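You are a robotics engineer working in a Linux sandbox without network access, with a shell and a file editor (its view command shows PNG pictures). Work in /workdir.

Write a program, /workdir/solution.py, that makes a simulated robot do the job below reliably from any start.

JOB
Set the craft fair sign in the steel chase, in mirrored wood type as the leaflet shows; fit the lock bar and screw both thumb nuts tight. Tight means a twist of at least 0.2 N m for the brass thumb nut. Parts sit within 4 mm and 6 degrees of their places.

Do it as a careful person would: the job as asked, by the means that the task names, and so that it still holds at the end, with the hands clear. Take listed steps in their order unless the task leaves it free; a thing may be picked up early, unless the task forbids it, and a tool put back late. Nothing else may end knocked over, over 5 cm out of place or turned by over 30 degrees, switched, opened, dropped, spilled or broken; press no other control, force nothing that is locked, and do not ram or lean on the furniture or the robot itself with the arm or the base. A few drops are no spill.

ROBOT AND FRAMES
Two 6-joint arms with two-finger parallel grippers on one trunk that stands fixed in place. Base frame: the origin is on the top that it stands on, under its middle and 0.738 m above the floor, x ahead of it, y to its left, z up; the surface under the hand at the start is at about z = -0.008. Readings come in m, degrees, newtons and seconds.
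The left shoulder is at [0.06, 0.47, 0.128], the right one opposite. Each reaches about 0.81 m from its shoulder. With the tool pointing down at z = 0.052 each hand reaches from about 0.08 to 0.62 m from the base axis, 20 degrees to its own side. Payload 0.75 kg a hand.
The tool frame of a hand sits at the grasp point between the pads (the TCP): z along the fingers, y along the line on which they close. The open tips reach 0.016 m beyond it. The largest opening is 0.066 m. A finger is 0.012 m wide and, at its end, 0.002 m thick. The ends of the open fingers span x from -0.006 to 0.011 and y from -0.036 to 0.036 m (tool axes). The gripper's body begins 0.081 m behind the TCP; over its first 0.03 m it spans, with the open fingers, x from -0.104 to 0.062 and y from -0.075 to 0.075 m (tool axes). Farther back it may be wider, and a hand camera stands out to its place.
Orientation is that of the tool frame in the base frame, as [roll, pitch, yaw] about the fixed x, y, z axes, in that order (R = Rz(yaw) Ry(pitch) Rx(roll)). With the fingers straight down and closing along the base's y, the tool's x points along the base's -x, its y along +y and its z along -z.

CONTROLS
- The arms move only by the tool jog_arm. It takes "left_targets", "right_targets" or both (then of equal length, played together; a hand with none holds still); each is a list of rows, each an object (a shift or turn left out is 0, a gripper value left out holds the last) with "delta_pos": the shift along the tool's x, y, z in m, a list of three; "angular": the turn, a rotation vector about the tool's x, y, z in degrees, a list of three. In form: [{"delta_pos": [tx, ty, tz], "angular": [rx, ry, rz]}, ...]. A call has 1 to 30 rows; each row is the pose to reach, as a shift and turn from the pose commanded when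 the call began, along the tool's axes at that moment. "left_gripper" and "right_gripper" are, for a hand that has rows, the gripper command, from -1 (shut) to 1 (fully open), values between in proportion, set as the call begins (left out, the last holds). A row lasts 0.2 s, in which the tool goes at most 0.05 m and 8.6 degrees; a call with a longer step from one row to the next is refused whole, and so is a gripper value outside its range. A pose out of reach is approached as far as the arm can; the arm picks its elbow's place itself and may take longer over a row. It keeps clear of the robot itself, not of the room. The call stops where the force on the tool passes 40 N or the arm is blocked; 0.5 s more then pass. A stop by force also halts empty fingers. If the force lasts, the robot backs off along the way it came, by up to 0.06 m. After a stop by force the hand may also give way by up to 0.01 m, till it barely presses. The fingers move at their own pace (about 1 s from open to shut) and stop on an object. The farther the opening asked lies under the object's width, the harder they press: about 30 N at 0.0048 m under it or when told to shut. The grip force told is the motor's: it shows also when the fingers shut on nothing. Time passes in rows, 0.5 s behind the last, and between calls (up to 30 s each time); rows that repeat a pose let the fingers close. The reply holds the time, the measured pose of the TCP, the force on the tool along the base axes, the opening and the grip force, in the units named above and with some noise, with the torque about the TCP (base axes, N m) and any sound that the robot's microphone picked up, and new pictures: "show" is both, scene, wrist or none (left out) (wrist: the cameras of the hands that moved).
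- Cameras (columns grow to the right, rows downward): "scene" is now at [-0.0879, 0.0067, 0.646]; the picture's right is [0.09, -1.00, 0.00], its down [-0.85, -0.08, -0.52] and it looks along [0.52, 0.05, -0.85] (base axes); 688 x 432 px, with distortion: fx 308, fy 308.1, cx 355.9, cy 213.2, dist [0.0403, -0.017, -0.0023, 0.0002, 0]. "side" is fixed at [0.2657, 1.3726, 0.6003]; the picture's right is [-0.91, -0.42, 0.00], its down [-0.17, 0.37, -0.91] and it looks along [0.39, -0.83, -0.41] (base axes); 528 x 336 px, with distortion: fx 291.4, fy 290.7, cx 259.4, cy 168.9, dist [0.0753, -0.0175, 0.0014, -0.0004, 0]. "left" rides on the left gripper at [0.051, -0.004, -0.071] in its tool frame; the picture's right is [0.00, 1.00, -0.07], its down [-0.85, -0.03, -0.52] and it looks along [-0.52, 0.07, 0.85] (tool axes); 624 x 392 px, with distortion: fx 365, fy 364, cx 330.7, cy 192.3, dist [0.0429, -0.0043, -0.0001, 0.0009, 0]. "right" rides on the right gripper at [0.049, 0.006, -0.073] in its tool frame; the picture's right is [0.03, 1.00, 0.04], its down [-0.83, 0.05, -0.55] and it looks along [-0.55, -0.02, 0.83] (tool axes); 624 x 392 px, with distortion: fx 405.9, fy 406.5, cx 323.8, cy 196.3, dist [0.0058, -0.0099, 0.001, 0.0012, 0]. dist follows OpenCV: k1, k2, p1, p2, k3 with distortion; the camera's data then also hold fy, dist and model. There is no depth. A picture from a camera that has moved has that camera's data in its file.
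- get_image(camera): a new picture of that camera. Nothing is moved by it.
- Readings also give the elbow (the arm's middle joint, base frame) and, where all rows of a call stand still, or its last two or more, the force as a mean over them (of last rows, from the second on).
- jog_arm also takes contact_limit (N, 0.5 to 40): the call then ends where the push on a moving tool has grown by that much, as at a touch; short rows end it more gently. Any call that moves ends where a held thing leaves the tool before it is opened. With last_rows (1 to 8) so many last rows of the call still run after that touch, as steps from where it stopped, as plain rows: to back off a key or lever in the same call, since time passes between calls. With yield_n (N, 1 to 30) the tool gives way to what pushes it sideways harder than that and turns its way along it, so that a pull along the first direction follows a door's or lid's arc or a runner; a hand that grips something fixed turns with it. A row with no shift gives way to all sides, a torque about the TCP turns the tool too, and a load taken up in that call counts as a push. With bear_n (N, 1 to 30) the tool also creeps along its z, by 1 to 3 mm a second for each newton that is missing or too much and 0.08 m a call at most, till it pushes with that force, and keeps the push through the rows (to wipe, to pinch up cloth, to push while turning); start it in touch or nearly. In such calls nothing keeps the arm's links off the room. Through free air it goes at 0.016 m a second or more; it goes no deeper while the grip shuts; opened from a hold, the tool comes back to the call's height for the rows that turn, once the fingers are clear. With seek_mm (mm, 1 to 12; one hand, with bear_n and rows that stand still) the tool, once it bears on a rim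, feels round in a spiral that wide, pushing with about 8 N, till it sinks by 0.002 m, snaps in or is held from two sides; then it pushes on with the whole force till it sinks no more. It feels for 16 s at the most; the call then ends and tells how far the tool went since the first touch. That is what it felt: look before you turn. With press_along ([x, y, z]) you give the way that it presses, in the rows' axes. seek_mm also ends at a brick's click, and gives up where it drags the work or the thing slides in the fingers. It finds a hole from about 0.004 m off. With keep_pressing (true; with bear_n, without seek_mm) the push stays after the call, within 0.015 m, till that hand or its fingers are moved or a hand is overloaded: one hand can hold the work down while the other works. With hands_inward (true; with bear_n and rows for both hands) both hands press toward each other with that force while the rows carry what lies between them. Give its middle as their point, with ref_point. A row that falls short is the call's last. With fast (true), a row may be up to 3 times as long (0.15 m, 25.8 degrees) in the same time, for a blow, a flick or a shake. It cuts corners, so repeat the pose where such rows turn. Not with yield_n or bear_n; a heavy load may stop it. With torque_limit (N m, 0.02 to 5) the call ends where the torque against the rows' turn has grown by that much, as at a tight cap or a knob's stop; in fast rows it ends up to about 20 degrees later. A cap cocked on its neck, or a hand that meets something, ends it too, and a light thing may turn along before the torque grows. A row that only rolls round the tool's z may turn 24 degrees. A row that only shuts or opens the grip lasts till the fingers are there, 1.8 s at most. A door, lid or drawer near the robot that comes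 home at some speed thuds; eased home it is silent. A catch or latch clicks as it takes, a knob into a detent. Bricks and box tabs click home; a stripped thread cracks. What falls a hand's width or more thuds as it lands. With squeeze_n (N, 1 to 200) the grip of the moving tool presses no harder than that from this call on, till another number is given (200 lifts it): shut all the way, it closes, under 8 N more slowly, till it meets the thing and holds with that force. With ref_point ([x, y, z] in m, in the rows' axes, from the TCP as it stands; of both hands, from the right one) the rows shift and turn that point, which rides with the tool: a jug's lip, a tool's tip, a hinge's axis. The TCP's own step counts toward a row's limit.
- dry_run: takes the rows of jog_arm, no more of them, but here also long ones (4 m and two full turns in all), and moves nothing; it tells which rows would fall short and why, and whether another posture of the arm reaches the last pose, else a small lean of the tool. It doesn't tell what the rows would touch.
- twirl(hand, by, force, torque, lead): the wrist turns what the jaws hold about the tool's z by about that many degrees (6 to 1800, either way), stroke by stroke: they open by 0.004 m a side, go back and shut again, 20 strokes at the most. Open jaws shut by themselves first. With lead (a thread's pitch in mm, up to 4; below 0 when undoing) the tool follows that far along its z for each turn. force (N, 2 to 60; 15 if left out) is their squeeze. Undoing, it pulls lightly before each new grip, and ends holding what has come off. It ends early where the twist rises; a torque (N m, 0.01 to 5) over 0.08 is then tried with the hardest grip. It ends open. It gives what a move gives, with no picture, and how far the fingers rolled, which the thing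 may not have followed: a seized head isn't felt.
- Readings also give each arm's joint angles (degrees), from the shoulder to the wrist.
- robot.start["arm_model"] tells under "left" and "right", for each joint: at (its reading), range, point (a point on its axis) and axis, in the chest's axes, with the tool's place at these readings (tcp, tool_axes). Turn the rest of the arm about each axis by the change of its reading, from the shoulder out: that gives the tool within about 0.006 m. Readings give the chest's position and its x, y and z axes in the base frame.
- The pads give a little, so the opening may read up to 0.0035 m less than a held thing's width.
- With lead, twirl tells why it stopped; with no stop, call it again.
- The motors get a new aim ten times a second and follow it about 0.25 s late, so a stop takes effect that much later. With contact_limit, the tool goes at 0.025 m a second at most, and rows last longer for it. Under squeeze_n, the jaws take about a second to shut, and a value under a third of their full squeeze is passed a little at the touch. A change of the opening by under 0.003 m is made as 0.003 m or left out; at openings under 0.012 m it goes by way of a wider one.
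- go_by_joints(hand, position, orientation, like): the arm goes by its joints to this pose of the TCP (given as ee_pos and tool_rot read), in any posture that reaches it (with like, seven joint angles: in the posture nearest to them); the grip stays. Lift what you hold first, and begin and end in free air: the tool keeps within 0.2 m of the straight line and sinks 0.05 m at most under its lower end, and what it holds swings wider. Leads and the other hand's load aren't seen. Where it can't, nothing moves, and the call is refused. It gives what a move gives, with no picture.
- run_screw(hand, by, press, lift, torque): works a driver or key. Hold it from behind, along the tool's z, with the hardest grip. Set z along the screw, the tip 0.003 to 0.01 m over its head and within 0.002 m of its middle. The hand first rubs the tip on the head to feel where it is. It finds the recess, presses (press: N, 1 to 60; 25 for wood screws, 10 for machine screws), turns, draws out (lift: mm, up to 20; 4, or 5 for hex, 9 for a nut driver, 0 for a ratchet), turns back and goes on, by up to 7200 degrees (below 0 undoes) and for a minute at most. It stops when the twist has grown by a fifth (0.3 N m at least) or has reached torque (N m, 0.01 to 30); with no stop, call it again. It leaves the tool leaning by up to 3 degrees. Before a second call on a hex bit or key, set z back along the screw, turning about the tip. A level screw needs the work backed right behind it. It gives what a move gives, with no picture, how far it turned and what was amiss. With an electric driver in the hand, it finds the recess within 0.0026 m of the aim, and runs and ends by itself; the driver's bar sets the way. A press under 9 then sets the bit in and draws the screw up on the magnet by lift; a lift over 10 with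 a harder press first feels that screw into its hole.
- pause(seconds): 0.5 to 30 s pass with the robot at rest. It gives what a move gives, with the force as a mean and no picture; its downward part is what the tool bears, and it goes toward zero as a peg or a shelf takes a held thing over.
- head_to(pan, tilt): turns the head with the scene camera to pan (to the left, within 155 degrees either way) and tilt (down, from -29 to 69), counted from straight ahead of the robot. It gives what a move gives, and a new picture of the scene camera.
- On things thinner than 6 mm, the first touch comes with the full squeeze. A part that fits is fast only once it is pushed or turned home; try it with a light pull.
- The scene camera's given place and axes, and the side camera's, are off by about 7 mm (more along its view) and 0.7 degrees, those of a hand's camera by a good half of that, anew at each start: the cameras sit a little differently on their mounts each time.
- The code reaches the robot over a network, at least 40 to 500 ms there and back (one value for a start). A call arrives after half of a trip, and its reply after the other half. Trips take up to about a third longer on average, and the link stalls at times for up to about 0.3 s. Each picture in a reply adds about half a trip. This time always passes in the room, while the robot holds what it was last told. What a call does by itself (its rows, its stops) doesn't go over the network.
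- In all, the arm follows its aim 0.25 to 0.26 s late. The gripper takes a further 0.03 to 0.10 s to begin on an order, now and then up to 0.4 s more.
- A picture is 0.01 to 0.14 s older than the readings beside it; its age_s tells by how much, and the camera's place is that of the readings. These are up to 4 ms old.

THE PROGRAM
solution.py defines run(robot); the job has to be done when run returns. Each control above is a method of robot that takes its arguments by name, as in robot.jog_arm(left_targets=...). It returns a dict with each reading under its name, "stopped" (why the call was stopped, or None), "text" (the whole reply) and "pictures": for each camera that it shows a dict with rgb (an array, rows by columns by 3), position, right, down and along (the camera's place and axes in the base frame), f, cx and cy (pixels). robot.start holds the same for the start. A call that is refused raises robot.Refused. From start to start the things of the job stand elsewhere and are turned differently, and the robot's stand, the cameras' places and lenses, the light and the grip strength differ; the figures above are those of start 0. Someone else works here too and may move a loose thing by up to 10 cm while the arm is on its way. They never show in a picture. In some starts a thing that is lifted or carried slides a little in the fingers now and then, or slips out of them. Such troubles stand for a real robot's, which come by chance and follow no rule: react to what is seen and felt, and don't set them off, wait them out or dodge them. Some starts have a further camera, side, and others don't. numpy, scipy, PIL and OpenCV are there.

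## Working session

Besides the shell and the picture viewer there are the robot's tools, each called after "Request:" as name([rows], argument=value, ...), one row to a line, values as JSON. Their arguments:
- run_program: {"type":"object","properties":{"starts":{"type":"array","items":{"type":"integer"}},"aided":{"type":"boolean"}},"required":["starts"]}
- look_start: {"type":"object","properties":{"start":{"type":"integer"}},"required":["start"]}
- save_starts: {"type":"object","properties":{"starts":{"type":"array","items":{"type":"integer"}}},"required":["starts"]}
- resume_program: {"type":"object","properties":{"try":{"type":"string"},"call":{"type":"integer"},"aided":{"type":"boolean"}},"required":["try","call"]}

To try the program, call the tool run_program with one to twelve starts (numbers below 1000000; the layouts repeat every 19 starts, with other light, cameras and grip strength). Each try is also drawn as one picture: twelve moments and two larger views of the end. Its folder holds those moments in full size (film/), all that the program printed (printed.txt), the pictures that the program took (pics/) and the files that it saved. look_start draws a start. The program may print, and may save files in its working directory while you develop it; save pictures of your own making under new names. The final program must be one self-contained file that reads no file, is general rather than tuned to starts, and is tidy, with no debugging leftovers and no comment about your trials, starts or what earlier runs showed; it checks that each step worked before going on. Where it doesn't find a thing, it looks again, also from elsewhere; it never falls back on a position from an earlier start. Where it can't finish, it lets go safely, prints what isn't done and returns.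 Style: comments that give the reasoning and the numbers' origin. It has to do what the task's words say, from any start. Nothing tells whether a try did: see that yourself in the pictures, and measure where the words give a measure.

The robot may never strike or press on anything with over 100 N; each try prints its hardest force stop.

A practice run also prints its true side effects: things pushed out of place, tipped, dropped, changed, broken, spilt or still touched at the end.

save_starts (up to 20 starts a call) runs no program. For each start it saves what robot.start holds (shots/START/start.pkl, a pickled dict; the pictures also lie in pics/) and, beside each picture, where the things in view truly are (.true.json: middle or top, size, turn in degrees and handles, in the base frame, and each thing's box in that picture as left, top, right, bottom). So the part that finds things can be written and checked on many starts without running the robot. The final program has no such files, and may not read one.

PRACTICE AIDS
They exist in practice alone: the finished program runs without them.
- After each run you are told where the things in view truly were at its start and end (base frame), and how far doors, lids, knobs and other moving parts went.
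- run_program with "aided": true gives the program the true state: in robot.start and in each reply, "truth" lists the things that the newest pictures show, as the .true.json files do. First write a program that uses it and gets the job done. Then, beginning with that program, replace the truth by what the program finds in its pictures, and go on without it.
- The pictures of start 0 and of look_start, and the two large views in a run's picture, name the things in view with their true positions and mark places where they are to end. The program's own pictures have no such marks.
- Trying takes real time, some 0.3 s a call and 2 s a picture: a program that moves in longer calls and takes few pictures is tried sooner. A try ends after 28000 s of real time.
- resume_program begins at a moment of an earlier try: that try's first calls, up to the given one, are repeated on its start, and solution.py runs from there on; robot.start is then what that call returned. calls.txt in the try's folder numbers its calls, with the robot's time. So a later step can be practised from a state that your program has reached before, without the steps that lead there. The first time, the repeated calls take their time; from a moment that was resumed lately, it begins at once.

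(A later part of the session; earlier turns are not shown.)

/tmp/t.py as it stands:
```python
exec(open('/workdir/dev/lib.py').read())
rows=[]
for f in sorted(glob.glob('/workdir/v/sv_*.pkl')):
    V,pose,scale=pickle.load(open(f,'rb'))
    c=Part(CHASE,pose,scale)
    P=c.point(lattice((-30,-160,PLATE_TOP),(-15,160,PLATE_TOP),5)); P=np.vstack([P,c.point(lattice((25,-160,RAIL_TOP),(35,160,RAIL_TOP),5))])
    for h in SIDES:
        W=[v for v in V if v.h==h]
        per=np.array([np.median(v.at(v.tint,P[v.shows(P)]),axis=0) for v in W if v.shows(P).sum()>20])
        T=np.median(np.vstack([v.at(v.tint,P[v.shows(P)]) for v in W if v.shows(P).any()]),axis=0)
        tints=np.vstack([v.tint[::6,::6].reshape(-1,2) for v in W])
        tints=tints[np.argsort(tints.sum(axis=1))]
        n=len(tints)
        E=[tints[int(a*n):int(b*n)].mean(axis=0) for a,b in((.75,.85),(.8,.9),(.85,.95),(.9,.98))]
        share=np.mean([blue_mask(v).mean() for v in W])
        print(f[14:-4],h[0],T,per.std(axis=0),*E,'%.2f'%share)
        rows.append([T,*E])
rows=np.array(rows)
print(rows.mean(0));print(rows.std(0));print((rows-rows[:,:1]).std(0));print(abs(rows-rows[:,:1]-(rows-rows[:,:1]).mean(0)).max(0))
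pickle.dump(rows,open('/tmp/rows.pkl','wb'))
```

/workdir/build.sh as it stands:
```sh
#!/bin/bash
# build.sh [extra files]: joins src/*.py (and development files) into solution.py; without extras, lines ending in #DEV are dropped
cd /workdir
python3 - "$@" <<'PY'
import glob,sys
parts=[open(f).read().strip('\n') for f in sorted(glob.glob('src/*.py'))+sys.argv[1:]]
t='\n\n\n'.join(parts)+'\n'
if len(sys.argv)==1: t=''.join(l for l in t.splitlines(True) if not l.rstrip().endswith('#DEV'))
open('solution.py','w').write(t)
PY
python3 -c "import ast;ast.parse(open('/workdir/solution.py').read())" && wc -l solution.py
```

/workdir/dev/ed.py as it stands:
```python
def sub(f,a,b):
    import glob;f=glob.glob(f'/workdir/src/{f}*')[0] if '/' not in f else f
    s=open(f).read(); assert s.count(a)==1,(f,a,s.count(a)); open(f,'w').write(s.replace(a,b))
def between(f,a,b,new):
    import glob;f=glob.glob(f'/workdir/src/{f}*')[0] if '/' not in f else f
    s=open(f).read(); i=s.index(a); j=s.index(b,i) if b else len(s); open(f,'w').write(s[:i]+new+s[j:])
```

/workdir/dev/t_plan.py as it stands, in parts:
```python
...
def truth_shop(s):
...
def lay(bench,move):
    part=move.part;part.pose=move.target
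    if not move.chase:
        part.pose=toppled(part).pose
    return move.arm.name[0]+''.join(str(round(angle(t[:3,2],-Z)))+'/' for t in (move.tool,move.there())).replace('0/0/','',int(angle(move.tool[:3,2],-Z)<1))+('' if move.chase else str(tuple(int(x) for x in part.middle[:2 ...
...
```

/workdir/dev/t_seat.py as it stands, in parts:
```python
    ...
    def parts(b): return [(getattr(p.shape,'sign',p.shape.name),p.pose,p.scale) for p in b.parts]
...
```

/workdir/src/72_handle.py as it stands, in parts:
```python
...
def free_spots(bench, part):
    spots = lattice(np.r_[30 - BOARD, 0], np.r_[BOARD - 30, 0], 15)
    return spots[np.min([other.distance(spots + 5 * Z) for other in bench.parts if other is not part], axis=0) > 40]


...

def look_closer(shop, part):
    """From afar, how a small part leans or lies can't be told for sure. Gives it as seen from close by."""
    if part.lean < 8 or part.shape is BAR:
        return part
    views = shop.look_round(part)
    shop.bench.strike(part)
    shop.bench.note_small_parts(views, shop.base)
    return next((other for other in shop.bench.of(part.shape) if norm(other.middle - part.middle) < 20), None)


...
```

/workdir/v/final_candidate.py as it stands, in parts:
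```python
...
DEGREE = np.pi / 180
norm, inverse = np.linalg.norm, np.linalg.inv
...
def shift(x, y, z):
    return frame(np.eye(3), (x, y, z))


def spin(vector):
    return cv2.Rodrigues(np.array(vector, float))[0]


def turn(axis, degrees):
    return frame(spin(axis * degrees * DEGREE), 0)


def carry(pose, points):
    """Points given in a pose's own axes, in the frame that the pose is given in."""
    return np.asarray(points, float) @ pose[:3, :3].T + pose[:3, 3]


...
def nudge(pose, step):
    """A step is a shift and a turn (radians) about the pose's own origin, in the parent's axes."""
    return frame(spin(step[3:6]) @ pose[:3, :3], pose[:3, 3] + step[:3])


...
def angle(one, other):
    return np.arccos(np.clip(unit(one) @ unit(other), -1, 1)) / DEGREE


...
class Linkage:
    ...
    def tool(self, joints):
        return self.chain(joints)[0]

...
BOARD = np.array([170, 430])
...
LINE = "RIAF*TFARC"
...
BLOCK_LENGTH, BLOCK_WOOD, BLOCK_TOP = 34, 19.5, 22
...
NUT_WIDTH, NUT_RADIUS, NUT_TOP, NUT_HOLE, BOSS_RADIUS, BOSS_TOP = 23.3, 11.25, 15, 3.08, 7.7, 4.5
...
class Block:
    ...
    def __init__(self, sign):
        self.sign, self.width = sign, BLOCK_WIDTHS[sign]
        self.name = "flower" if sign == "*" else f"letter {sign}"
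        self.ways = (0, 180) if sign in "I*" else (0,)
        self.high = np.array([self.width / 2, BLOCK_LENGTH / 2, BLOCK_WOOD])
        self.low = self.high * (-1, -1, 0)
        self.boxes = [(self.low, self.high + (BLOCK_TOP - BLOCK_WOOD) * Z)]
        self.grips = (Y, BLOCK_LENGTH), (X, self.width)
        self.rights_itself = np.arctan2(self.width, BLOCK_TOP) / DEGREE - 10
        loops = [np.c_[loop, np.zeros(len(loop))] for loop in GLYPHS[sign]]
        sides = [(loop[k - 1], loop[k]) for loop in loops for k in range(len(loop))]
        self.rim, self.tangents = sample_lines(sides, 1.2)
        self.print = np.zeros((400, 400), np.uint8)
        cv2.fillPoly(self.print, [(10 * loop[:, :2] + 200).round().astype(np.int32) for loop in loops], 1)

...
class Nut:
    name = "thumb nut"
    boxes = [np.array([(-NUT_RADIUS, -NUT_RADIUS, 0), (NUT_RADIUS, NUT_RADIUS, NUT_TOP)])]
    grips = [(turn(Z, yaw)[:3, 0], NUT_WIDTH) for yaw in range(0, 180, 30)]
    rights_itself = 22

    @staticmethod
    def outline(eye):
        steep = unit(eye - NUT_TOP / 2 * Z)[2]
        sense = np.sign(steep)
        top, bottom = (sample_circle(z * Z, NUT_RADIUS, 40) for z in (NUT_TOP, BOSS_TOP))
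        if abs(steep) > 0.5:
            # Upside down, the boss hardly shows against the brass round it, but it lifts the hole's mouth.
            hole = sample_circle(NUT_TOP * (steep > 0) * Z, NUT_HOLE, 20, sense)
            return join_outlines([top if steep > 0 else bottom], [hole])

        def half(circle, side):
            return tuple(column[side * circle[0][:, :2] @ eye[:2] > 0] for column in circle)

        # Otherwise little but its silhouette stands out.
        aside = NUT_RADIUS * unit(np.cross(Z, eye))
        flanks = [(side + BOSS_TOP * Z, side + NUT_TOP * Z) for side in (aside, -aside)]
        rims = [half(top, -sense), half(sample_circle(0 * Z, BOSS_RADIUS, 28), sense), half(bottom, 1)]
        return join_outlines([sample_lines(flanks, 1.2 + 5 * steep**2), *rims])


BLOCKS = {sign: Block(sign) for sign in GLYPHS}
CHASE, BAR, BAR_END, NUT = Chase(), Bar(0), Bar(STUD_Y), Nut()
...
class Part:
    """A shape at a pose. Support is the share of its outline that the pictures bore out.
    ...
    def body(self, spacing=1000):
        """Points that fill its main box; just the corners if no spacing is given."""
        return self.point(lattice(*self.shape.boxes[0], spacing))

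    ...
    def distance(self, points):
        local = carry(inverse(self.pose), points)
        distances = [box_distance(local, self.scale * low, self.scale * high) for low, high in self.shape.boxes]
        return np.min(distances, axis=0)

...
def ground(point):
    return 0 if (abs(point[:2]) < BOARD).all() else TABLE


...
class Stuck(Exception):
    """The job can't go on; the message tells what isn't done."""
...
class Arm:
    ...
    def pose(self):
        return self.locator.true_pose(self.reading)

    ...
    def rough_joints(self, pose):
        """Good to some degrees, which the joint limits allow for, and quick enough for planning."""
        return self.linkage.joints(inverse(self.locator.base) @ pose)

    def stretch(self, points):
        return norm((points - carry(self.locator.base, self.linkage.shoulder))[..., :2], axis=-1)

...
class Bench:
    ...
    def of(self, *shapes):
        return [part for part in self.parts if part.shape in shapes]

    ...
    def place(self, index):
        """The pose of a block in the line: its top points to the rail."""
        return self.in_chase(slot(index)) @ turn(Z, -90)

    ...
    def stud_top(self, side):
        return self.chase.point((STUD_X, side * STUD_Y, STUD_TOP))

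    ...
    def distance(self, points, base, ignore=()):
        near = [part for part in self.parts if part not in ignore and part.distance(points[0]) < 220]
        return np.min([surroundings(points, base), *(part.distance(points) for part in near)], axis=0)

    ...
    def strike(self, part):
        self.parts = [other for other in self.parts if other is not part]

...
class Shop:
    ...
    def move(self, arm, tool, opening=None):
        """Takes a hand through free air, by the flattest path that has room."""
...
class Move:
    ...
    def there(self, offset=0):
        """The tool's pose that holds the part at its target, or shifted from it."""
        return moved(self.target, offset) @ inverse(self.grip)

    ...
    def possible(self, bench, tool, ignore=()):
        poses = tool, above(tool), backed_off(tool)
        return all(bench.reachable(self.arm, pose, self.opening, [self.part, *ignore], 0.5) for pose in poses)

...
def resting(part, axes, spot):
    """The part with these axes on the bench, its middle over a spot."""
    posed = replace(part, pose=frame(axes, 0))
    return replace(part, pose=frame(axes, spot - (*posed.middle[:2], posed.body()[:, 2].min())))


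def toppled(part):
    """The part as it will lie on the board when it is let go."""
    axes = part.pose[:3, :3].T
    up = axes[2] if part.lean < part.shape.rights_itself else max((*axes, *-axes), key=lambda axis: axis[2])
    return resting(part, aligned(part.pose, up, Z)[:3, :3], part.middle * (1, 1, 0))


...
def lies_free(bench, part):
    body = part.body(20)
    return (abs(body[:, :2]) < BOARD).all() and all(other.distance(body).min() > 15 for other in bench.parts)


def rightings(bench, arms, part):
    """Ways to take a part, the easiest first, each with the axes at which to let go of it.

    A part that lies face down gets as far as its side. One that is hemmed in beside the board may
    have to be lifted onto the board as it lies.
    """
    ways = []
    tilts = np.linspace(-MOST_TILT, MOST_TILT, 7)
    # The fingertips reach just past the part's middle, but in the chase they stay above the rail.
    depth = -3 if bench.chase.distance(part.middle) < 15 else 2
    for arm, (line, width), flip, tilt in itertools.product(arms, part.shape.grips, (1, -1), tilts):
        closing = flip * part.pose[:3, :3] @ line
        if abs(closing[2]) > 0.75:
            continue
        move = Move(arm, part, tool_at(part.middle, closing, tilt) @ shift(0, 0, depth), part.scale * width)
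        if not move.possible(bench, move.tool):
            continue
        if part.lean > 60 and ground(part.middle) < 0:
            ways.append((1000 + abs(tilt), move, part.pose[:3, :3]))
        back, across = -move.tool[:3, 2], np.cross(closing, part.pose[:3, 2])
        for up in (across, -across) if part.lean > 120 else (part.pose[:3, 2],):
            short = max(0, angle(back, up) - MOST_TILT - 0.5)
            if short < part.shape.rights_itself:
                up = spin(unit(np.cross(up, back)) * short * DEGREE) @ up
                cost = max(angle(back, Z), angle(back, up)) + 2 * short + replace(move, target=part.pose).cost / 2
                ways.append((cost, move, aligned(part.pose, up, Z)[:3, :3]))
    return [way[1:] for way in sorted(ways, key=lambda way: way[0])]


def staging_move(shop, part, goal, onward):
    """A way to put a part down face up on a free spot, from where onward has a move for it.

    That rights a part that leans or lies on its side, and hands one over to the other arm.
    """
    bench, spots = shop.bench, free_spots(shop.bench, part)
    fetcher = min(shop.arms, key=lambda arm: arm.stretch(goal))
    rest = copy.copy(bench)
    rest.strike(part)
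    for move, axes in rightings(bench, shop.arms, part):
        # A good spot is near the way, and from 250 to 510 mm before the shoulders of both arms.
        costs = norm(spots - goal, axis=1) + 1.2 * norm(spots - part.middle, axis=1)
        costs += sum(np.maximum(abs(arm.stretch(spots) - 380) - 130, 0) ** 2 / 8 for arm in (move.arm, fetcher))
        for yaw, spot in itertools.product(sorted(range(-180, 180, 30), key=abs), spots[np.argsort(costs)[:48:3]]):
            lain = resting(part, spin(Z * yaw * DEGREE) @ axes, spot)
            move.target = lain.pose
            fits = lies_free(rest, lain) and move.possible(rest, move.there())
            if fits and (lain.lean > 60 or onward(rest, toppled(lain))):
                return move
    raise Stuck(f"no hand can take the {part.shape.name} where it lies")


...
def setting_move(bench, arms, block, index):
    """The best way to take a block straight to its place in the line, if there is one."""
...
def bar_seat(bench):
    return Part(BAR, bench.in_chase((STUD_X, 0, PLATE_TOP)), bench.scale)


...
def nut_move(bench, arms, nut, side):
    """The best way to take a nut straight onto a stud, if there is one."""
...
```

```bash
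cd /workdir; cut -c1-260 dev/t_plan.py; echo ----; cut -c1-260 dev/t_cover.py | head -30; echo ---; cut -c1-200 dev/x.py | head -30
```

```text
# plans the whole job on the true layouts, without a robot
exec(open('/workdir/dev/lib.py').read())
NOTES=False
def truth_shop(s):
    class Rb: start=pickle.load(open(f'/workdir/shots/{s}/start.pkl','rb'))
    shop=Shop(Rb);B=truth_board(s)
    if B is None: B=shift(*{1:(350,83,3),5:(365,83,11)}[s])
    for a in shop.arms: a.locator.state[:4]=*B[:3,3],np.arctan2(B[1,0],B[0,0]);a.locator.mount=View(Rb.start['pictures'][a.name],a.reading,66,1).camera
    T=things(s);sc=[t for t in T if 'chase' in t['name']][0]['size'][0]/.3626;I=inverse(B)
    for t in T:
        n=t['name'];sh=CHASE if 'chase' in n else BAR if 'bar' in n else NUT if 'nut' in n else BLOCKS['*'] if 'flower' in n else BLOCKS[n.split()[1].upper()] if 'letter' in n else None
        if not sh: continue
        c=carry(I,np.array(t['centre'])*1000);R=(I@turn(Z,t['yaw']+90*(sh in(CHASE,BAR))))[:3,:3]
        if t['tilt']>2:
            out=np.eye(3)[(abs(c[:2])-BOARD).argmax()]*np.sign(c)
            if t['tilt']>80: R=turn(Z,np.degrees(np.arctan2(out[1],out[0]))+(0 if sh is BAR else 30))[:3,:3]
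            R=spin(np.cross(Z,out)*t['tilt']*DEGREE)@R
        p=Part(sh,frame(R,0),sc);p.pose[:3,3]=c-p.middle
        if t['tilt']<2: p.pose[2,3]=ground(c)
        shop.bench.parts.append(p)
    return shop
def lay(bench,move):
    part=move.part;part.pose=move.target
    if not move.chase:
        part.pose=toppled(part).pose
    return move.arm.name[0]+''.join(str(round(angle(t[:3,2],-Z)))+'/' for t in (move.tool,move.there())).replace('0/0/','',int(angle(move.tool[:3,2],-Z)<1))+('' if move.chase else str(tuple(int(x) for x in part.middle[:2])).replace(' ',''))
def plan(shop,part,goal,direct):
    o='';b=shop.bench
    for k in range(4):
        try: m=direct(b,part) or staging_move(shop,part,goal,direct)
        except Stuck: return o+'STUCK%s'%carry(inverse(shop.base),part.middle).round()
        if isinstance(m,list): return o+' '.join(lay(b,x) for x in m)
        o+=lay(b,m)
        if m.chase: return o
    return o+'LOOP'
if __name__=='__main__':
  for s in map(int,sys.argv[1:] or range(19)):
    shop=truth_shop(s);b=shop.bench;out=[];t0=time.time()
    for i,sign in enumerate(LINE):
        line=b.line
        blk=min([x for x in b.of(BLOCKS[sign]) if x not in line],key=lambda x:norm(x.middle-b.place(i)[:3,3]),default=None)
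        if not blk: out.append(sign+':?');continue
        out.append(sign+':'+plan(shop,blk,b.place(i)[:3,3],lambda on,p:setting_move(on,shop.arms,p,i)));blk.pose=b.place(i)
    bar=b.of(BAR)[0];out.append('bar:'+plan(shop,bar,bar_seat(b).middle,lambda on,p:bar_moves(on,shop.arms,p)));bar.pose=bar_seat(b).pose
    for side in (1,-1):
        top=b.stud_top(side);nut=min([n for n in b.of(NUT) if n is not b.nut_on(-side)],key=lambda n:norm(n.middle-top)-norm(n.middle-b.stud_top(-side)),default=None)
        if not nut: out.append('nut:?');continue
        out.append('nut:'+plan(shop,nut,top,lambda on,p:nut_move(on,shop.arms,p,side)))
        arm=min(shop.arms,key=lambda a:a.stretch(top));t=nut_tool(nut,0)@shift(0,0,7);j=arm.rough_joints(t);j[5]=0
        out.append('%s%d/%d/%.1f'%(arm.name[0],arm.stretch(top),joint_room(j),min(b.room(arm,t@turn(Z,a),36,[nut]) for a in range(0,360,30))))
    print(s,' '.join(out),'%.0fs'%(time.time()-t0))
----
exec(open('/workdir/dev/t_plan.py').read().split("if __name__")[0])
s=int(sys.argv[1]);shop=truth_shop(s);b=shop.bench;keep=b.of(CHASE,BAR);rng=np.random.default_rng(0)
print('board',carry(inverse(shop.base),np.r_[-BOARD,0]),carry(inverse(shop.base),np.r_[BOARD,0]))
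ys=eval(sys.argv[3]);print('    ',' '.join('%4d'%y for y in ys))
for x in eval(sys.argv[2]):
    row=[]
    for y in ys:
        c=carry(shop.base,np.array([x,y,0.]));c[2]=ground(c);o=''
        for yaw in (0,45,90,135):
            p=Part(BLOCKS['R'],shift(*c)@turn(Z,yaw+180*rng.integers(2)),b.scale);b.parts=keep+[p]
            body=carry(inverse(shop.base),p.body(8))
            if ((body[:,0]<172)&(abs(abs(body[:,1])-470)<106)).any() or c[2]<0 and (abs(p.body(8)[:,:2])<BOARD).all(axis=1).any() or min(k.distance(p.body(8)).min() for k in keep)<=0: o+='.';continue
            r=plan(shop,p,b.place(0)[:3,3],lambda on,p:setting_move(on,shop.arms,p,0));o+='X' if 'STUCK' in r or 'LOOP' in r else 's' if '(' in r else 'd'
        row.append(o)
    print('%4d'%x,' '.join(row),flush=True)
---
def main(robot):
    shop=resumed(robot);rig,bench=shop.rig,shop.bench
    def yaws(): return [(t['yaw'],t.get('middle')) for t in rig.reply.get('truth',[]) if 'nut' in t['name']]
    nut=bench.nut_on(1);arm=shop.arms[0];ahead=0
    wb=STROKE/2+arm.linkage.sense*arm.joints_for(nut_tool(nut,0))[5]
    move=Move(arm,nut,nut_tool(nut,wb),nut.scale*NUT_WIDTH)
    def after():
        rig.grip([arm],move.opening)
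        if (sunk := gap(arm.pose, move.tool)[2]) > 1.5: arm.follow([arm.joints_for(moved(arm.pose, sunk * Z))])
        roll(arm, -STROKE / 2 - arm.linkage.sense * arm.joints[5], 23)
        v=arm.look();b=nut.pose.copy();ok=bench.recheck(nut,v);note('seen',ok,six(gap(b,nut.pose))[:3],yaws());return ok
    arm.look();note('start',yaws())
    # free slow roll: wrist friction
    for k in range(6):
        rig.jog({arm:[arm.command@turn(Z,row/10) for row in range(1,31)]});note('free',rig.reply['left_moment'][2])
    roll(arm, -STROKE / 2 - arm.linkage.sense * arm.joints[5], 23)
    for k in range(9):
        move.tool=nut_tool(nut,wb-ahead)@shift(-PAD_MIDDLE,0,0)
        rig.settle({arm:move.tool},.8,2,3);rig.grip([arm],0)
        twist,deg=pull_tight(move);ahead=(ahead+deg-15)%30
        if not after(): break
    ahead+=9
    for k in range(7):
        move.tool=nut_tool(nut,wb-ahead-30)@shift(-PAD_MIDDLE,0,0)
        rig.settle({arm:move.tool},.8,2,3);rig.grip([arm],0)
        rig.jog({arm: [nudge(arm.command, gap(arm.command, arm.reading) / 2)]})
        axis = shift(*carry(inverse(move.tool), move.part.middle))
        for d in range(4):
            rig.jog({arm: [arm.command @ axis @ turn(Z, -row / 10) @ inverse(axis) for row in range(1, 31)]})
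            note('undo',rig.reply['left_moment'][2],arm.opening,arm.joints[5])
```

```bash
cd /workdir && cat > dev/t_drop.py <<'E'
# t_drop.py nut|block a b: planner on parts dropped anywhere in any lie
exec(open('/workdir/dev/t_plan.py').read().split("if __name__")[0])
def dropped(kind,seed):
    rng=np.random.default_rng(seed);shop=truth_shop(seed%19);b=shop.bench
    n=10 if kind=='nut' else rng.integers(10)
    for i,sign in enumerate(LINE[:n+1]):
        line=b.line;p=min([k for k in b.of(BLOCKS[sign]) if k not in line],key=lambda k:norm(k.middle-b.place(i)[:3,3]),default=None)
        if not p: p=Part(BLOCKS[sign],b.place(i),b.scale);b.parts.append(p)
        if i<n: p.pose=b.place(i)
    if kind=='nut':
        b.of(BAR)[0].pose=bar_seat(b).pose;side=rng.choice((1,-1));N=b.of(NUT);p=N[0]
        if side<0 and len(N)>1: N[1].pose=shift(*b.stud_top(1)-11*Z)
        goal=b.stud_top(side);direct=lambda on,p:nut_move(on,shop.arms,p,side);lies=[0,90,90,180,180]
        lie=turn(Y,rng.choice(lies))
    else:
        goal=b.place(n)[:3,3];direct=lambda on,p:setting_move(on,shop.arms,p,n)
        lie=[turn(Y,90),turn(Y,-90),turn(X,90),turn(X,-90),turn(X,180),turn(X,180)][rng.integers(6)]
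    b.strike(p)
    while True:
        c=np.r_[rng.uniform(-205,165),rng.uniform(-1,1)*(300 if kind=='nut' else 420),0];c[2]=ground(c)
        q=resting(p,(turn(Z,rng.uniform(0,360))@lie)[:3,:3],c);body=q.body(6);rb=carry(inverse(shop.base),body)
        if ((rb[:,0]<172)&(abs(abs(rb[:,1])-470)<106)).any() or c[2]<0 and (abs(body[:,:2])<BOARD).all(axis=1).any() or min(k.distance(body).min() for k in b.parts)<=1: continue
        b.parts.append(q);return shop,q,goal,direct,rng
def chain(shop,part,goal,direct,rng):
    b=shop.bench;o=[]
    for k in range(7):
        o.append('%s l%d y%d'%(carry(inverse(shop.base),part.middle).round()[:2],part.lean+.5,np.degrees(np.arctan2(part.pose[1,2],part.pose[0,2])))+' T'*(ground(part.middle)<0))
        try: m=direct(b,part) or staging_move(shop,part,goal,direct)
        except Stuck: return 'STUCK%d'%k,o
        if m.chase: return 'ok%d'%k,o
        lay(b,m);part.pose=nudge(part.pose,np.r_[rng.normal(0,4,2),0,0,0,rng.normal(0,6)*DEGREE])
    return 'LOOP',o
if __name__=='__main__':
  for seed in (range(int(sys.argv[2]),int(sys.argv[3])) if len(sys.argv)==4 else eval(sys.argv[2])):
    t0=time.time();a=dropped(sys.argv[1],seed);r,o=chain(*a);print(r,seed,'%.0fs'%(time.time()-t0),a[1].shape.name,' > '.join(o),flush=True)
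E
(OMP_NUM_THREADS=1 timeout 540 python3 dev/t_drop.py nut 0 150 > v/dn0.txt 2>&1 &) ; OMP_NUM_THREADS=1 timeout 540 python3 dev/t_drop.py block 0 150 > v/db0.txt 2>&1; sleep 5; for f in v/dn0.txt v/db0.txt; do cut -d' ' -f1 $f | sort | uniq -c | tr '\n' ' '; echo; grep -E "STUCK|LOOP" $f | cut -c1-150 | head -40; done
```

```text
     23 STUCK0       7 STUCK1       8 ok0      24 ok1      38 ok2 
STUCK1 0 0s thumb nut [ 220. -193.] l180 y5 > [199. 116.] l90 y-16
STUCK0 1 0s thumb nut [ 497. -131.] l90 y-18
STUCK1 5 0s thumb nut [475. 104.] l180 y102 > [424. 128.] l90 y-140
STUCK1 7 0s thumb nut [472. 196.] l180 y81 > [211.  21.] l90 y167
STUCK0 8 0s thumb nut [521. -14.] l90 y-76
STUCK0 12 0s thumb nut [ 492. -141.] l90 y64
STUCK1 15 0s thumb nut [469. 108.] l180 y16 > [249.  63.] l90 y49
STUCK0 18 0s thumb nut [431. -44.] l90 y29
STUCK0 19 0s thumb nut [469. -66.] l90 y21
STUCK0 22 0s thumb nut [ 208. -151.] l90 y-124
STUCK0 24 0s thumb nut [387. 142.] l90 y-45
STUCK0 26 0s thumb nut [ 212. -220.] l90 y-103
STUCK0 30 0s thumb nut [ 299. -203.] l90 y-146
STUCK1 37 0s thumb nut [ 417. -172.] l180 y-106 > [232. -26.] l90 y-58
STUCK0 39 0s thumb nut [ 345. -135.] l90 y110
STUCK1 40 0s thumb nut [407. 327.] l180 y21 > [211.  13.] l90 y45
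STUCK0 45 0s thumb nut [352. -20.] l90 y-118
STUCK0 48 0s thumb nut [382. 166.] l90 y-109
STUCK0 49 0s thumb nut [379. -31.] l90 y-135
STUCK0 58 0s thumb nut [471. -71.] l90 y75
STUCK0 70 0s thumb nut [409. -12.] l90 y-12
STUCK0 73 0s thumb nut [255.   8.] l90 y-5
STUCK1 76 0s thumb nut [504. 178.] l180 y-100 > [376.  -6.] l90 y-123
STUCK0 78 0s thumb nut [489.  73.] l90 y-58
STUCK0 83 0s thumb nut [153. 119.] l90 y110 T
STUCK0 88 0s thumb nut [412. 161.] l90 y-112
STUCK0 89 0s thumb nut [426. 234.] l90 y7
STUCK0 90 0s thumb nut [397. 216.] l90 y150
STUCK0 94 0s thumb nut [444. 222.] l90 y16
STUCK0 99 0s thumb nut [384. 109.] l90 y103
     17 STUCK0       4 STUCK1      70 ok1      59 ok2 
STUCK0 1 0s flower [ 497. -216.] l90 y71
STUCK0 6 0s flower [517. 218.] l90 y-27
STUCK0 8 0s letter A [522. -57.] l90 y103
STUCK0 16 0s letter T [ 296. -195.] l90 y-144
STUCK0 19 0s letter T [ 466. -120.] l90 y-68
STUCK1 31 0s letter T [ 385. -338.] l180 y-71 > [404.  -7.] l90 y12
STUCK0 32 0s letter R [353.  -8.] l90 y116
STUCK0 35 0s letter I [ 169. -269.] l90 y73
STUCK0 44 0s letter F [206. 396.] l90 y58
STUCK1 50 0s letter A [510. -42.] l180 y28 > [402. -24.] l90 y-11
STUCK0 53 0s letter A [434.  59.] l90 y-24
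STUCK0 54 0s letter F [ 328. -208.] l90 y27
STUCK1 112 0s letter I [186. 348.] l90 y-12 T > [243. 309.] l90 y-12
STUCK1 117 0s letter I [453. -59.] l180 y-89 > [375.   5.] l90 y125
STUCK0 126 0s letter F [ 484. -319.] l90 y-7
STUCK0 127 0s letter T [ 442. -100.] l90 y17
STUCK0 129 0s letter T [247. 532.] l90 y-128
STUCK0 132 0s letter R [446. 295.] l90 y-42
STUCK0 136 0s letter C [443. 101.] l90 y-19
STUCK0 138 0s letter F [499. 171.] l90 y-36
STUCK0 148 0s letter R [366. 400.] l90 y-28
```

```bash
cd /workdir && awk '{t=$3+0; if(t>5) print}' v/dn0.txt v/db0.txt | cut -c1-160; python3 - <<'E'
exec(open('dev/ed.py').read())
sub('72','''    A part that lies face down gets as far as its side. One that is hemmed in beside the board may
    have to be lifted onto the board as it lies.
''','''    A part that lies face down gets as far as its side. One on its side may first have to be carried
    as it lies to where a hand has room to tilt.
''')
sub('72','''        if part.lean > 60 and ground(part.middle) < 0:
''','''        if part.lean > 60:
''')
sub('72','''def staging_move(shop, part, goal, onward):
''','''def can_be_righted(bench, arms, part):
    """Whether a hand could turn a part face up or nearer to that, even if it settles 15 degrees askew."""
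    poses = (nudge(part.pose, np.r_[0 * Z, yaw * DEGREE * Z]) for yaw in (-15, 15))
    return all(any(axes[2, 2] > pose[2, 2] + 0.5 for _, axes in rightings(bench, arms, replace(part, pose=pose)))
               for pose in poses)


def staging_move(shop, part, goal, onward):
''')
sub('72','''            fits = lies_free(rest, lain) and move.possible(rest, move.there())
            if fits and (lain.lean > 60 or onward(rest, toppled(lain))):
                return move
''','''            if not lies_free(rest, lain) or not move.possible(rest, move.there()):
                continue
            if can_be_righted(rest, shop.arms, toppled(lain)) if lain.lean > 60 else onward(rest, toppled(lain)):
                return move
''')
E
cat > dev/drop.sh <<'E'
# drop.sh tag a b
cd /workdir; export OMP_NUM_THREADS=1 OPENBLAS_NUM_THREADS=1
timeout ${T:-560} python3 dev/t_drop.py nut $2 $3 > v/dn$1.txt 2>&1 &
timeout ${T:-560} python3 dev/t_drop.py block $2 $3 > v/db$1.txt 2>&1; wait
for f in v/dn$1.txt v/db$1.txt; do cut -d' ' -f1 $f | sort | uniq -c | tr '\n' ' '; echo; awk '{t=$3+0; if(t>15||/STUCK|LOOP/) print}' $f | cut -c1-190 | head -30; done
E
bash dev/drop.sh 1 0 150
```

```text
      4 STUCK0      15 ok0      32 ok1      90 ok2       6 ok3       2 ok4       1 ok6 
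STUCK0 45 0s thumb nut [352. -20.] l90 y-118
STUCK0 48 0s thumb nut [382. 166.] l90 y-109
STUCK0 49 0s thumb nut [379. -31.] l90 y-135
STUCK0 83 0s thumb nut [153. 119.] l90 y110 T
      5 STUCK0      70 ok1      73 ok2       2 ok3 
STUCK0 8 0s letter A [522. -57.] l90 y103
STUCK0 16 0s letter T [ 296. -195.] l90 y-144
STUCK0 44 0s letter F [206. 396.] l90 y58
STUCK0 54 0s letter F [ 328. -208.] l90 y27
STUCK0 148 0s letter R [366. 400.] l90 y-28
```

```bash
cd /workdir && bash dev/drop.sh 2 150 600 | cut -c1-150; python3 - <<'E'
exec(open('dev/ed.py').read())
sub('50','self.grips = (Y, BLOCK_LENGTH), (X, self.width)','self.grips = (Y, BLOCK_LENGTH), (X, self.width), (Z, BLOCK_TOP)')
sub('50','grips = [(turn(Z, yaw)[:3, 0], NUT_WIDTH) for yaw in range(0, 180, 30)]','grips = [(turn(Z, yaw)[:3, 0], NUT_WIDTH) for yaw in range(0, 180, 30)] + [(Z, NUT_TOP)]')
E
echo ==== ; bash dev/drop.sh 3 0 600
```

```text
      4 STUCK0      50 ok0     124 ok1     253 ok2      16 ok3       3 ok4 
STUCK0 168 0s thumb nut [169. 341.] l90 y-69 T
STUCK0 418 0s thumb nut [491. -97.] l90 y106
STUCK0 433 0s thumb nut [391.  48.] l90 y-72
STUCK0 451 0s thumb nut [207. 446.] l90 y-82
      7 STUCK0     234 ok1     205 ok2       3 ok3       1 ok4 
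STUCK0 211 0s letter I [ 290. -182.] l90 y141
STUCK0 266 0s letter F [323. 425.] l90 y-85
STUCK0 270 0s letter T [466.  53.] l90 y6
STUCK0 291 0s letter R [327. 305.] l90 y-163
STUCK0 454 0s letter F [ 227. -196.] l90 y-105
STUCK0 515 0s letter I [185. 442.] l90 y68
STUCK0 529 0s letter I [299. 531.] l90 y92
====
Still running in the background as job /tmp/bash_jobs.1000/663e40c7c848 (pid 17513).
```

```bash
sed -n '/====/,$p' /tmp/bash_jobs.1000/663e40c7c848/stdout; cd /workdir; grep -E "^ok[3456]" v/dn3.txt | cut -c1-200 | head -14
```

```text
====
     46 ok0     103 ok1     242 ok2      15 ok3       3 ok4       1 ok6 
ok4 7 16s thumb nut [472. 196.] l180 y81 > [212.  50.] l90 y-102 > [219.  52.] l90 y-105 > [218. 100.] l90 y-105 > [209.  10.] l0 y-101
    304 ok1     290 ok2       6 ok3 
ok4 7 16s thumb nut [472. 196.] l180 y81 > [212.  50.] l90 y-102 > [219.  52.] l90 y-105 > [218. 100.] l90 y-105 > [209.  10.] l0 y-101
ok4 10 4s thumb nut [239. 355.] l180 y53 > [240. 337.] l90 y58 > [231. 263.] l90 y56 > [401. 125.] l90 y54 > [433. 124.] l0 y54
ok3 39 1s thumb nut [ 345. -135.] l90 y110 > [ 338. -138.] l90 y112 > [ 306. -157.] l90 y115 > [211.  38.] l0 y118
ok3 76 5s thumb nut [504. 178.] l180 y-100 > [203.  63.] l90 y-93 > [203.  75.] l90 y-102 > [383.   2.] l0 y76
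ok6 122 14s thumb nut [220.  16.] l180 y75 > [215.  59.] l90 y-102 > [234.  58.] l90 y-100 > [235.  61.] l90 y-99 > [234.  51.] l90 y-99 > [241.  51.] l90 y-90 > [261. -76.] l0 y-45
ok3 123 3s thumb nut [ 162. -109.] l180 y66 T > [216. -16.] l180 y62 > [238. 143.] l90 y60 > [236. 153.] l0 y-105
ok3 129 2s thumb nut [248. 437.] l90 y-38 > [303. 434.] l90 y-40 > [313. 433.] l90 y-36 > [363. 444.] l0 y-31
ok3 137 10s thumb nut [257.  26.] l180 y-134 > [231. -52.] l90 y102 > [216.  33.] l90 y84 > [227.  51.] l0 y55
ok3 139 4s thumb nut [ 377. -113.] l90 y26 > [230. -92.] l90 y25 > [ 235. -133.] l90 y26 > [232. -52.] l0 y9
ok3 190 1s thumb nut [364. 310.] l90 y-138 > [355. 320.] l90 y-129 > [297. 332.] l90 y-120 > [305. 334.] l0 y-128
ok3 193 10s thumb nut [227. 218.] l90 y47 > [388.  41.] l90 y84 > [384.  13.] l0 y-2 > [214. -23.] l0 y-1
ok3 277 3s thumb nut [252.  10.] l90 y14 > [255. 159.] l90 y15 > [262. 176.] l90 y20 > [266. 186.] l0 y10
ok3 313 7s thumb nut [ 390. -242.] l180 y-141 > [225. -30.] l90 y-54 > [227. 104.] l90 y-78 > [395.  31.] l0 y-173
ok3 316 1s thumb nut [178. 334.] l180 y-173 T > [226. 278.] l180 y-173 > [236. 257.] l90 y29 > [247. 243.] l0 y52
```

```bash
cd /workdir && cat dev/ed.py; python3 - <<'E'
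f='src/72_handle.py';t=open(f).read()
a=t.index('def staging_move(');b=t.index('def look_closer(')
t=t[:a]+'''def stagings(shop, part, goal, rest):
    """Moves that put a part on a free spot among the rest, the best first, each with the part as it will lie."""
    spots = free_spots(shop.bench, part)
    fetcher = min(shop.arms, key=lambda arm: arm.stretch(goal))
    for move, axes in rightings(shop.bench, shop.arms, part):
        # A good spot is near the way, and from 250 to 510 mm before the shoulders of both arms.
        costs = norm(spots - goal, axis=1) + 1.2 * norm(spots - part.middle, axis=1)
        costs += sum(np.maximum(abs(arm.stretch(spots) - 380) - 130, 0) ** 2 / 8 for arm in (move.arm, fetcher))
        for yaw, spot in itertools.product(sorted(range(-180, 180, 30), key=abs), spots[np.argsort(costs)[:48:3]]):
            lain = resting(part, spin(Z * yaw * DEGREE) @ axes, spot)
            move = replace(move, target=lain.pose)
            if lies_free(rest, lain) and move.possible(rest, move.there()):
                yield move, toppled(lain)


def staging_move(shop, part, goal, onward):
    """A way to put a part down face up on a free spot, from where onward has a move for it, or a step toward that.

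    That rights a part that leans or lies on its side, and hands one over to the other arm.
    """
    rest, step = copy.copy(shop.bench), None
    rest.strike(part)
    for move, lain in stagings(shop, part, goal, rest):
        if lain.lean > 60:
            if step or can_be_righted(rest, shop.arms, lain):
                return step or move
        elif onward(rest, lain):
            return move
        elif part.lean > 8:
            step = step or move
    if not step:
        raise Stuck(f"no hand can take the {part.shape.name} where it lies")
    return step


'''+t[b:]
open(f,'w').write(t)
E
T=500 bash dev/drop.sh 4 0 400;  grep -E "^ok[456]" v/dn4.txt | cut -c1-200 | head -14; cut -c1-220 dev/t.py | head -40; ls exp
```

```text
def sub(f,a,b):
    import glob;f=glob.glob(f'/workdir/src/{f}*')[0] if '/' not in f else f
    s=open(f).read(); assert s.count(a)==1,(f,a,s.count(a)); open(f,'w').write(s.replace(a,b))
def between(f,a,b,new):
    import glob;f=glob.glob(f'/workdir/src/{f}*')[0] if '/' not in f else f
    s=open(f).read(); i=s.index(a); j=s.index(b,i) if b else len(s); open(f,'w').write(s[:i]+new+s[j:])
     37 ok0      86 ok1     220 ok2      12 ok3       3 ok4       1 ok6 
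ok4 7 16s thumb nut [472. 196.] l180 y81 > [212.  50.] l90 y-102 > [219.  52.] l90 y-105 > [218. 100.] l90 y-105 > [209.  10.] l0 y-101
    199 ok1     197 ok2       4 ok3 
ok4 7 16s thumb nut [472. 196.] l180 y81 > [212.  50.] l90 y-102 > [219.  52.] l90 y-105 > [218. 100.] l90 y-105 > [209.  10.] l0 y-101
ok4 10 4s thumb nut [239. 355.] l180 y53 > [240. 337.] l90 y58 > [231. 263.] l90 y56 > [401. 125.] l90 y54 > [433. 124.] l0 y54
ok6 122 14s thumb nut [220.  16.] l180 y75 > [215.  59.] l90 y-102 > [234.  58.] l90 y-100 > [235.  61.] l90 y-99 > [234.  51.] l90 y-99 > [241.  51.] l90 y-90 > [261. -76.] l0 y-45
ok4 342 1s thumb nut [ 297. -139.] l90 y42 > [ 284. -123.] l90 y42 > [ 276. -113.] l90 y40 > [ 281. -111.] l90 y49 > [372. -36.] l0 y27
__name__='x';exec(open('/workdir/dev/t_find.py').read())
NOTES=False;ims=[];lab=[]
for run,s in OLD:
    V,L=cached(run);V=[v for v in V if v.tag=='survey']
    ch=find_chase(V);F=find_blocks(V,ch.scale)
    for t in tparts(s):
        if 'block' in t[0] and t[3]<80 and all(norm(t[1]-p.middle)>8 for p in F):
            o=[]
            for v in V:
                if v.shows(t[1]+lattice((-12,-12,10),(12,12,10),30)).all():
                    c=[p for p in blocks_in(v,ch.scale) if norm(p.middle-t[1])<20]
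                    o.append(f'{c[0].shape.sign}{c[0].lean:.0f}/{len(c[0].showing(V))}' if c else '-')
                    if not c: ims.append(crop(v,draw(v,k=2),t[1],75,2));lab.append(f'{s} {angle(v.eye-t[1],Z):.0f}')
            print(s,t[0],o)
    blocks_in.cache_clear()
mont(ims,'v/a.png',10,1,lab)
base0.py
e1.py
e2.py
e3.py
g0.py
measure_chase.py
measure_finger.py
t1.py
t2.py
t3.py
t4.py
t5.py
```

```bash
cd /workdir && cat > dev/t_tmp.py <<'E'
__name__='x';exec(open('/workdir/dev/t_drop.py').read())
for seed in (7,10,122,342):
    shop,p,goal,direct,rng=dropped('nut',seed);b=shop.bench
    m=staging_move(shop,p,goal,direct);lay(b,m);p.pose=nudge(p.pose,np.r_[rng.normal(0,4,2),0,0,0,rng.normal(0,6)*DEGREE])
    rest=copy.copy(b);rest.strike(p);spots=free_spots(b,p)
    print(seed,p.middle,p.pose[2,:3])
    for m,axes in rightings(b,shop.arms,p):
        if axes[2,2]<.5: continue
        ok=[(y,s) for y in range(-180,180,30) for s in spots[::7] if (lambda l:m.possible(rest,l.pose@inverse(m.grip)))(resting(p,spin(Z*y*DEGREE)@axes,s))]
        print('  ',m.arm.name,m.tool[:3,:3][2],axes[2,2].round(2),len(ok),m.arm.rough_joints(m.tool))
E
python3 dev/t_tmp.py
```

```text
7 [-127.03   10.84   11.45] [-1. -0.  0.]
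10 [-126.84  178.67   11.85] [-1. -0. -0.]
122 [-144.24  -30.     11.82] [ 1.  0. -0.]
342 [ -44.91 -202.55   11.14] [-1.  0.  0.]
```

```bash
cd /workdir && python3 - <<'E'
exec(open('dev/ed.py').read())
sub('72','''        if not move.possible(bench, move.tool):
            continue
        if part.lean > 60:
''','''        if part.lean > 60:
''')
sub('72','''    return [way[1:] for way in sorted(ways, key=lambda way: way[0])]
''','''    ways.sort(key=lambda way: way[0])
    return ((move, axes) for _, move, axes in ways if move.possible(bench, move.tool))
''')
between('72','def can_be_righted','def stagings','''def can_be_righted(bench, arms, part):
    """Whether a hand could turn a part toward face up, even if it settles 10 mm or 15 degrees off."""
    errors = np.diag([10, 10, 0, 0, 0, 15 * DEGREE])[[0, 1, 5]]
    for error in (*errors, *-errors):
        _, axes = next(rightings(bench, arms, replace(part, pose=nudge(part.pose, error))), (None, part.pose))
        if angle(axes[:3, 2], Z) > part.lean - 30:
            return False
    return True


''')
s=open('dev/t_drop.py').read()
s=s.replace("        lay(b,m);part.pose=nudge","        lay(b,m)\n        if part.lean<1 and not direct(b,part): o.append('FALLBACK')\n        part.pose=nudge")
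open('dev/t_drop.py','w').write(s)
E
T=500 bash dev/drop.sh 5 0 600;  grep -E "^ok[456]" v/dn5.txt | cut -c1-200 | head -14; grep -c FALLBACK v/dn5.txt v/db5.txt
```

```text
     65 ok0     156 ok1     374 ok2       5 ok3 
    304 ok1     293 ok2       3 ok3 
v/dn5.txt:0
v/db5.txt:0
```

```bash
cd /workdir && python3 - <<'E'
exec(open('dev/ed.py').read())
between('72','def stagings','def look_closer','''def staging_move(shop, part, goal, onward):
    """A way to put a part down face up on a free spot, from where onward has a move for it.

    That rights a part that leans or lies on its side, and hands one over to the other arm. What
    can't be got face up in one move is put where the next move can turn it further.
    """
    bench, spots = shop.bench, free_spots(shop.bench, part)
    fetcher = min(shop.arms, key=lambda arm: arm.stretch(goal))
    rest = copy.copy(bench)
    rest.strike(part)
    for move, axes in rightings(bench, shop.arms, part):
        # A good spot is near the way, and from 250 to 510 mm before the shoulders of both arms.
        costs = norm(spots - goal, axis=1) + 1.2 * norm(spots - part.middle, axis=1)
        costs += sum(np.maximum(abs(arm.stretch(spots) - 380) - 130, 0) ** 2 / 8 for arm in (move.arm, fetcher))
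        for yaw, spot in itertools.product(sorted(range(-180, 180, 30), key=abs), spots[np.argsort(costs)[:48:3]]):
            lain = resting(part, spin(Z * yaw * DEGREE) @ axes, spot)
            move.target = lain.pose
            if not lies_free(rest, lain) or not move.possible(rest, move.there()):
                continue
            if can_be_righted(rest, shop.arms, toppled(lain)) if lain.lean > 60 else onward(rest, toppled(lain)):
                return move
    raise Stuck(f"no hand can take the {part.shape.name} where it lies")


''')
E
export OMP_NUM_THREADS=1
python3 dev/t_plan.py > v/p_new.txt 2>&1 &
sed "s#^NOTES=False#NOTES=False;exec(open('/workdir/v/final_candidate.py').read())#" dev/t_plan.py > dev/t_tmp.py; python3 dev/t_tmp.py > v/p_old.txt 2>&1; wait
diff <(sed 's/ [0-9]*s$//' v/p_old.txt) <(sed 's/ [0-9]*s$//' v/p_new.txt) | cut -c1-400; wc -l v/p_*.txt; grep -c STUCK v/p_new.txt; ./build.sh dev/rec.py; awk '$2>1430' runs/047_start760002/calls.txt | head -50 | tr '\n' ' '; ls runs/047_start760002/pics/*.png | wc -l
```

```text
7c7
< 6 R:r(-140,-222)l20/20/ I:l13/13/(-81,237)l A:l F:l *:r20/20/ T:l F:l A:r10/10/ R:STUCK[ 163. -202.   12.] C:r bar:l r nut:l l328/35/5.0 nut:r r467/37/5.0
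---
> 6 R:r(-140,-222)l20/20/ I:l13/13/(-81,237)l A:l F:l *:r20/20/ T:l F:l A:r10/10/ R:r(-140,-222)r38/39/(-95,-222)r C:r bar:l r nut:l l328/35/5.0 nut:r r467/37/5.0
13c13
< 12 R:r(51,-74)l10/10/ I:? A:l F:l *:r10/10/ T:l F:r A:STUCK[ 146. -143.   12.] R:r C:l10/10/ bar:l r nut:l l370/37/5.0 nut:r(51,-133)r r407/40/5.0
---
> 12 R:r(51,-74)l10/10/ I:? A:l F:l *:r10/10/ T:l F:r A:r(-140,-222)r38/39/(-110,-237)r R:r C:l10/10/ bar:l r nut:l l370/37/5.0 nut:r(51,-133)r r407/40/5.0
16,17c16,17
< 15 R:r(-140,-222)l I:l13/26/(-66,325)l A:l F:l *:r(-125,-222)l T:l F:r(-140,-222)l A:l R:STUCK[ 283. -256.   12.] C:r20/20/ bar:l r nut:l l262/31/5.1 nut:l l499/31/5.1
< 16 R:l I:l A:l F:l *:r(-95,-222)l T:r(-95,-222)l F:r20/20/ A:r20/20/ R:STUCK[154. -65.  13.] C:l bar:l r10/10/ nut:l l301/34/4.7 nut:r13/13/(36,-207)r r510/29/4.7
---
> 15 R:r(-140,-222)l I:l13/26/(-66,325)l A:l F:l *:r(-125,-222)l T:l F:r(-140,-222)l A:l R:r(-140,-222)r38/39/(-125,-251)l C:r20/20/ bar:l r nut:l l262/31/5.1 nut:l l499/31/5.1
> 16 R:l I:l A:l F:l *:r(-95,-222)l T:r(-95,-222)l F:r20/20/ A:r20/20/ R:l(51,-59)l38/39/(51,-59)l C:l bar:l r10/10/ nut:l l301/34/4.7 nut:r13/13/(36,-207)r r510/29/4.7
  19 v/p_new.txt
  19 v/p_old.txt
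  38 total
0
2736 solution.py
563 1431.2 s jog_arm 564 1432.0 s jog_arm 565 1436.5 s jog_arm 566 1437.2 s jog_arm 567 1439.7 s jog_arm 568 1440.5 s jog_arm 569 1447.4 s jog_arm 570 1449.0 s jog_arm 571 1449.8 s jog_arm 572 1452.7 s jog_arm 573 1453.5 s jog_arm 574 1455.8 s jog_arm 575 1456.7 s jog_arm 576 1459.3 s jog_arm 577 1460.1 s jog_arm 578 1467.0 s jog_arm 579 1469.0 s jog_arm 580 1469.8 s jog_arm 581 1471.9 s jog_arm 582 1472.7 s jog_arm 583 1479.5 s jog_arm 584 1482.1 s jog_arm 585 1482.9 s jog_arm 586 1488.9 s jog_arm 587 1493.6 s jog_arm 588 1494.3 s jog_arm 589 1496.8 s jog_arm 590 1497.6 s jog_arm 591 1500.3 s jog_arm 592 1501.1 s jog_arm 593 1504.4 s jog_arm 594 1505.3 s jog_arm 595 1507.6 s jog_arm 596 1508.3 s jog_arm 597 1511.2 s jog_arm 598 1512.0 s jog_arm 599 1529.1 s jog_arm 600 1529.8 s jog_arm 601 1534.0 s jog_arm 602 1534.8 s jog_arm 603 1540.5 s jog_arm 604 1541.3 s jog_arm 605 1547.8 s jog_arm 606 1550.6 s jog_arm 607 1551.4 s jog_arm 608 1554.2 s jog_arm 609 1555.0 s jog_arm 610 1557.5 s jog_arm 611 1558.3 s jog_arm 612 1562.8 s jog_arm 183
```

Request:
resume_program(try="047_start760002", call=577)

```text
start 760002: the program ran to its end; ended at 2158 s after 268 calls; force stops 0; side effects: none; picture: runs/048_start760002/film.png
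truly, at the start (base frame, m): steel type chase middle [0.316, 0.048, 0.027], turned -86.0 degrees; letter r block middle [0.223, 0.291, 0.022], turned -33.0 degrees; letter i block middle [0.175, 0.337, 0.017], turned -91.0 degrees; letter a block middle [0.276, -0.209, 0.022], turned -179.0 degrees; letter f block middle [0.275, 0.284, 0.022], turned 58.0 degrees; flower block middle [0.303, -0.314, 0.022], turned 146.0 degrees; letter t block middle [0.354, 0.435, 0.022], turned 56.0 degrees; letter f block middle [0.41, -0.268, 0.022], turned -6.0 degrees; letter a block middle [0.392, -0.207, 0.022], turned 164.0 degrees; letter r block middle [0.166, -0.031, 0.01], turned 174.0 degrees; letter c block middle [0.275, 0.408, 0.022], turned -108.0 degrees; lock bar middle [0.22, 0.055, 0.017], turned -91.0 degrees; brass thumb nut middle [0.43, -0.002, 0.019], turned 78.0 degrees; brass thumb nut middle [0.443, 0.034, 0.019], turned -40.0 degrees; blue work board middle [0.355, 0.062, 0.005], turned -90.0 degrees; typesetting leaflet middle [0.667, 0.029, 0.132], turned -90.0 degrees
truly, at the end (base frame, m): steel type chase middle [0.316, 0.049, 0.027], turned -86.0 degrees; letter r block middle [0.312, 0.159, 0.032], turned -86.0 degrees; letter i block middle [0.314, 0.139, 0.032], turned 94.0 degrees; letter a block middle [0.315, 0.118, 0.032], turned -86.0 degrees; letter f block middle [0.317, 0.093, 0.032], turned -86.0 degrees; flower block middle [0.318, 0.067, 0.032], turned -86.0 degrees; letter t block middle [0.32, 0.04, 0.032], turned -86.0 degrees; letter f block middle [0.322, 0.018, 0.032], turned -86.0 degrees; letter a block middle [0.324, -0.007, 0.032], turned -86.0 degrees; letter r block middle [0.326, -0.034, 0.032], turned -86.0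 degrees; letter c block middle [0.328, -0.062, 0.032], turned -86.0 degrees; lock bar middle [0.292, 0.047, 0.027], turned -86.0 degrees; brass thumb nut middle [0.28, 0.211, 0.04], turned -54.0 degrees; brass thumb nut middle [0.303, -0.117, 0.04], turned -106.0 degrees; purple t-shirt middle [0.343, -0.482, 0.032], its own corners (two of the hem, then the upper outer ends) [[0.256, -0.492, 0.001], [0.33, -0.477, 0.001], [0.392, -0.58, 0.0], [0.283, -0.408, 0.0]], the middle of its top edge [0.431, -0.506, 0.001], 21% lying open; blue work board middle [0.356, 0.062, 0.005], turned -90.0 degrees
The sign is set, the lock bar is on and both thumb nuts are tight.
```

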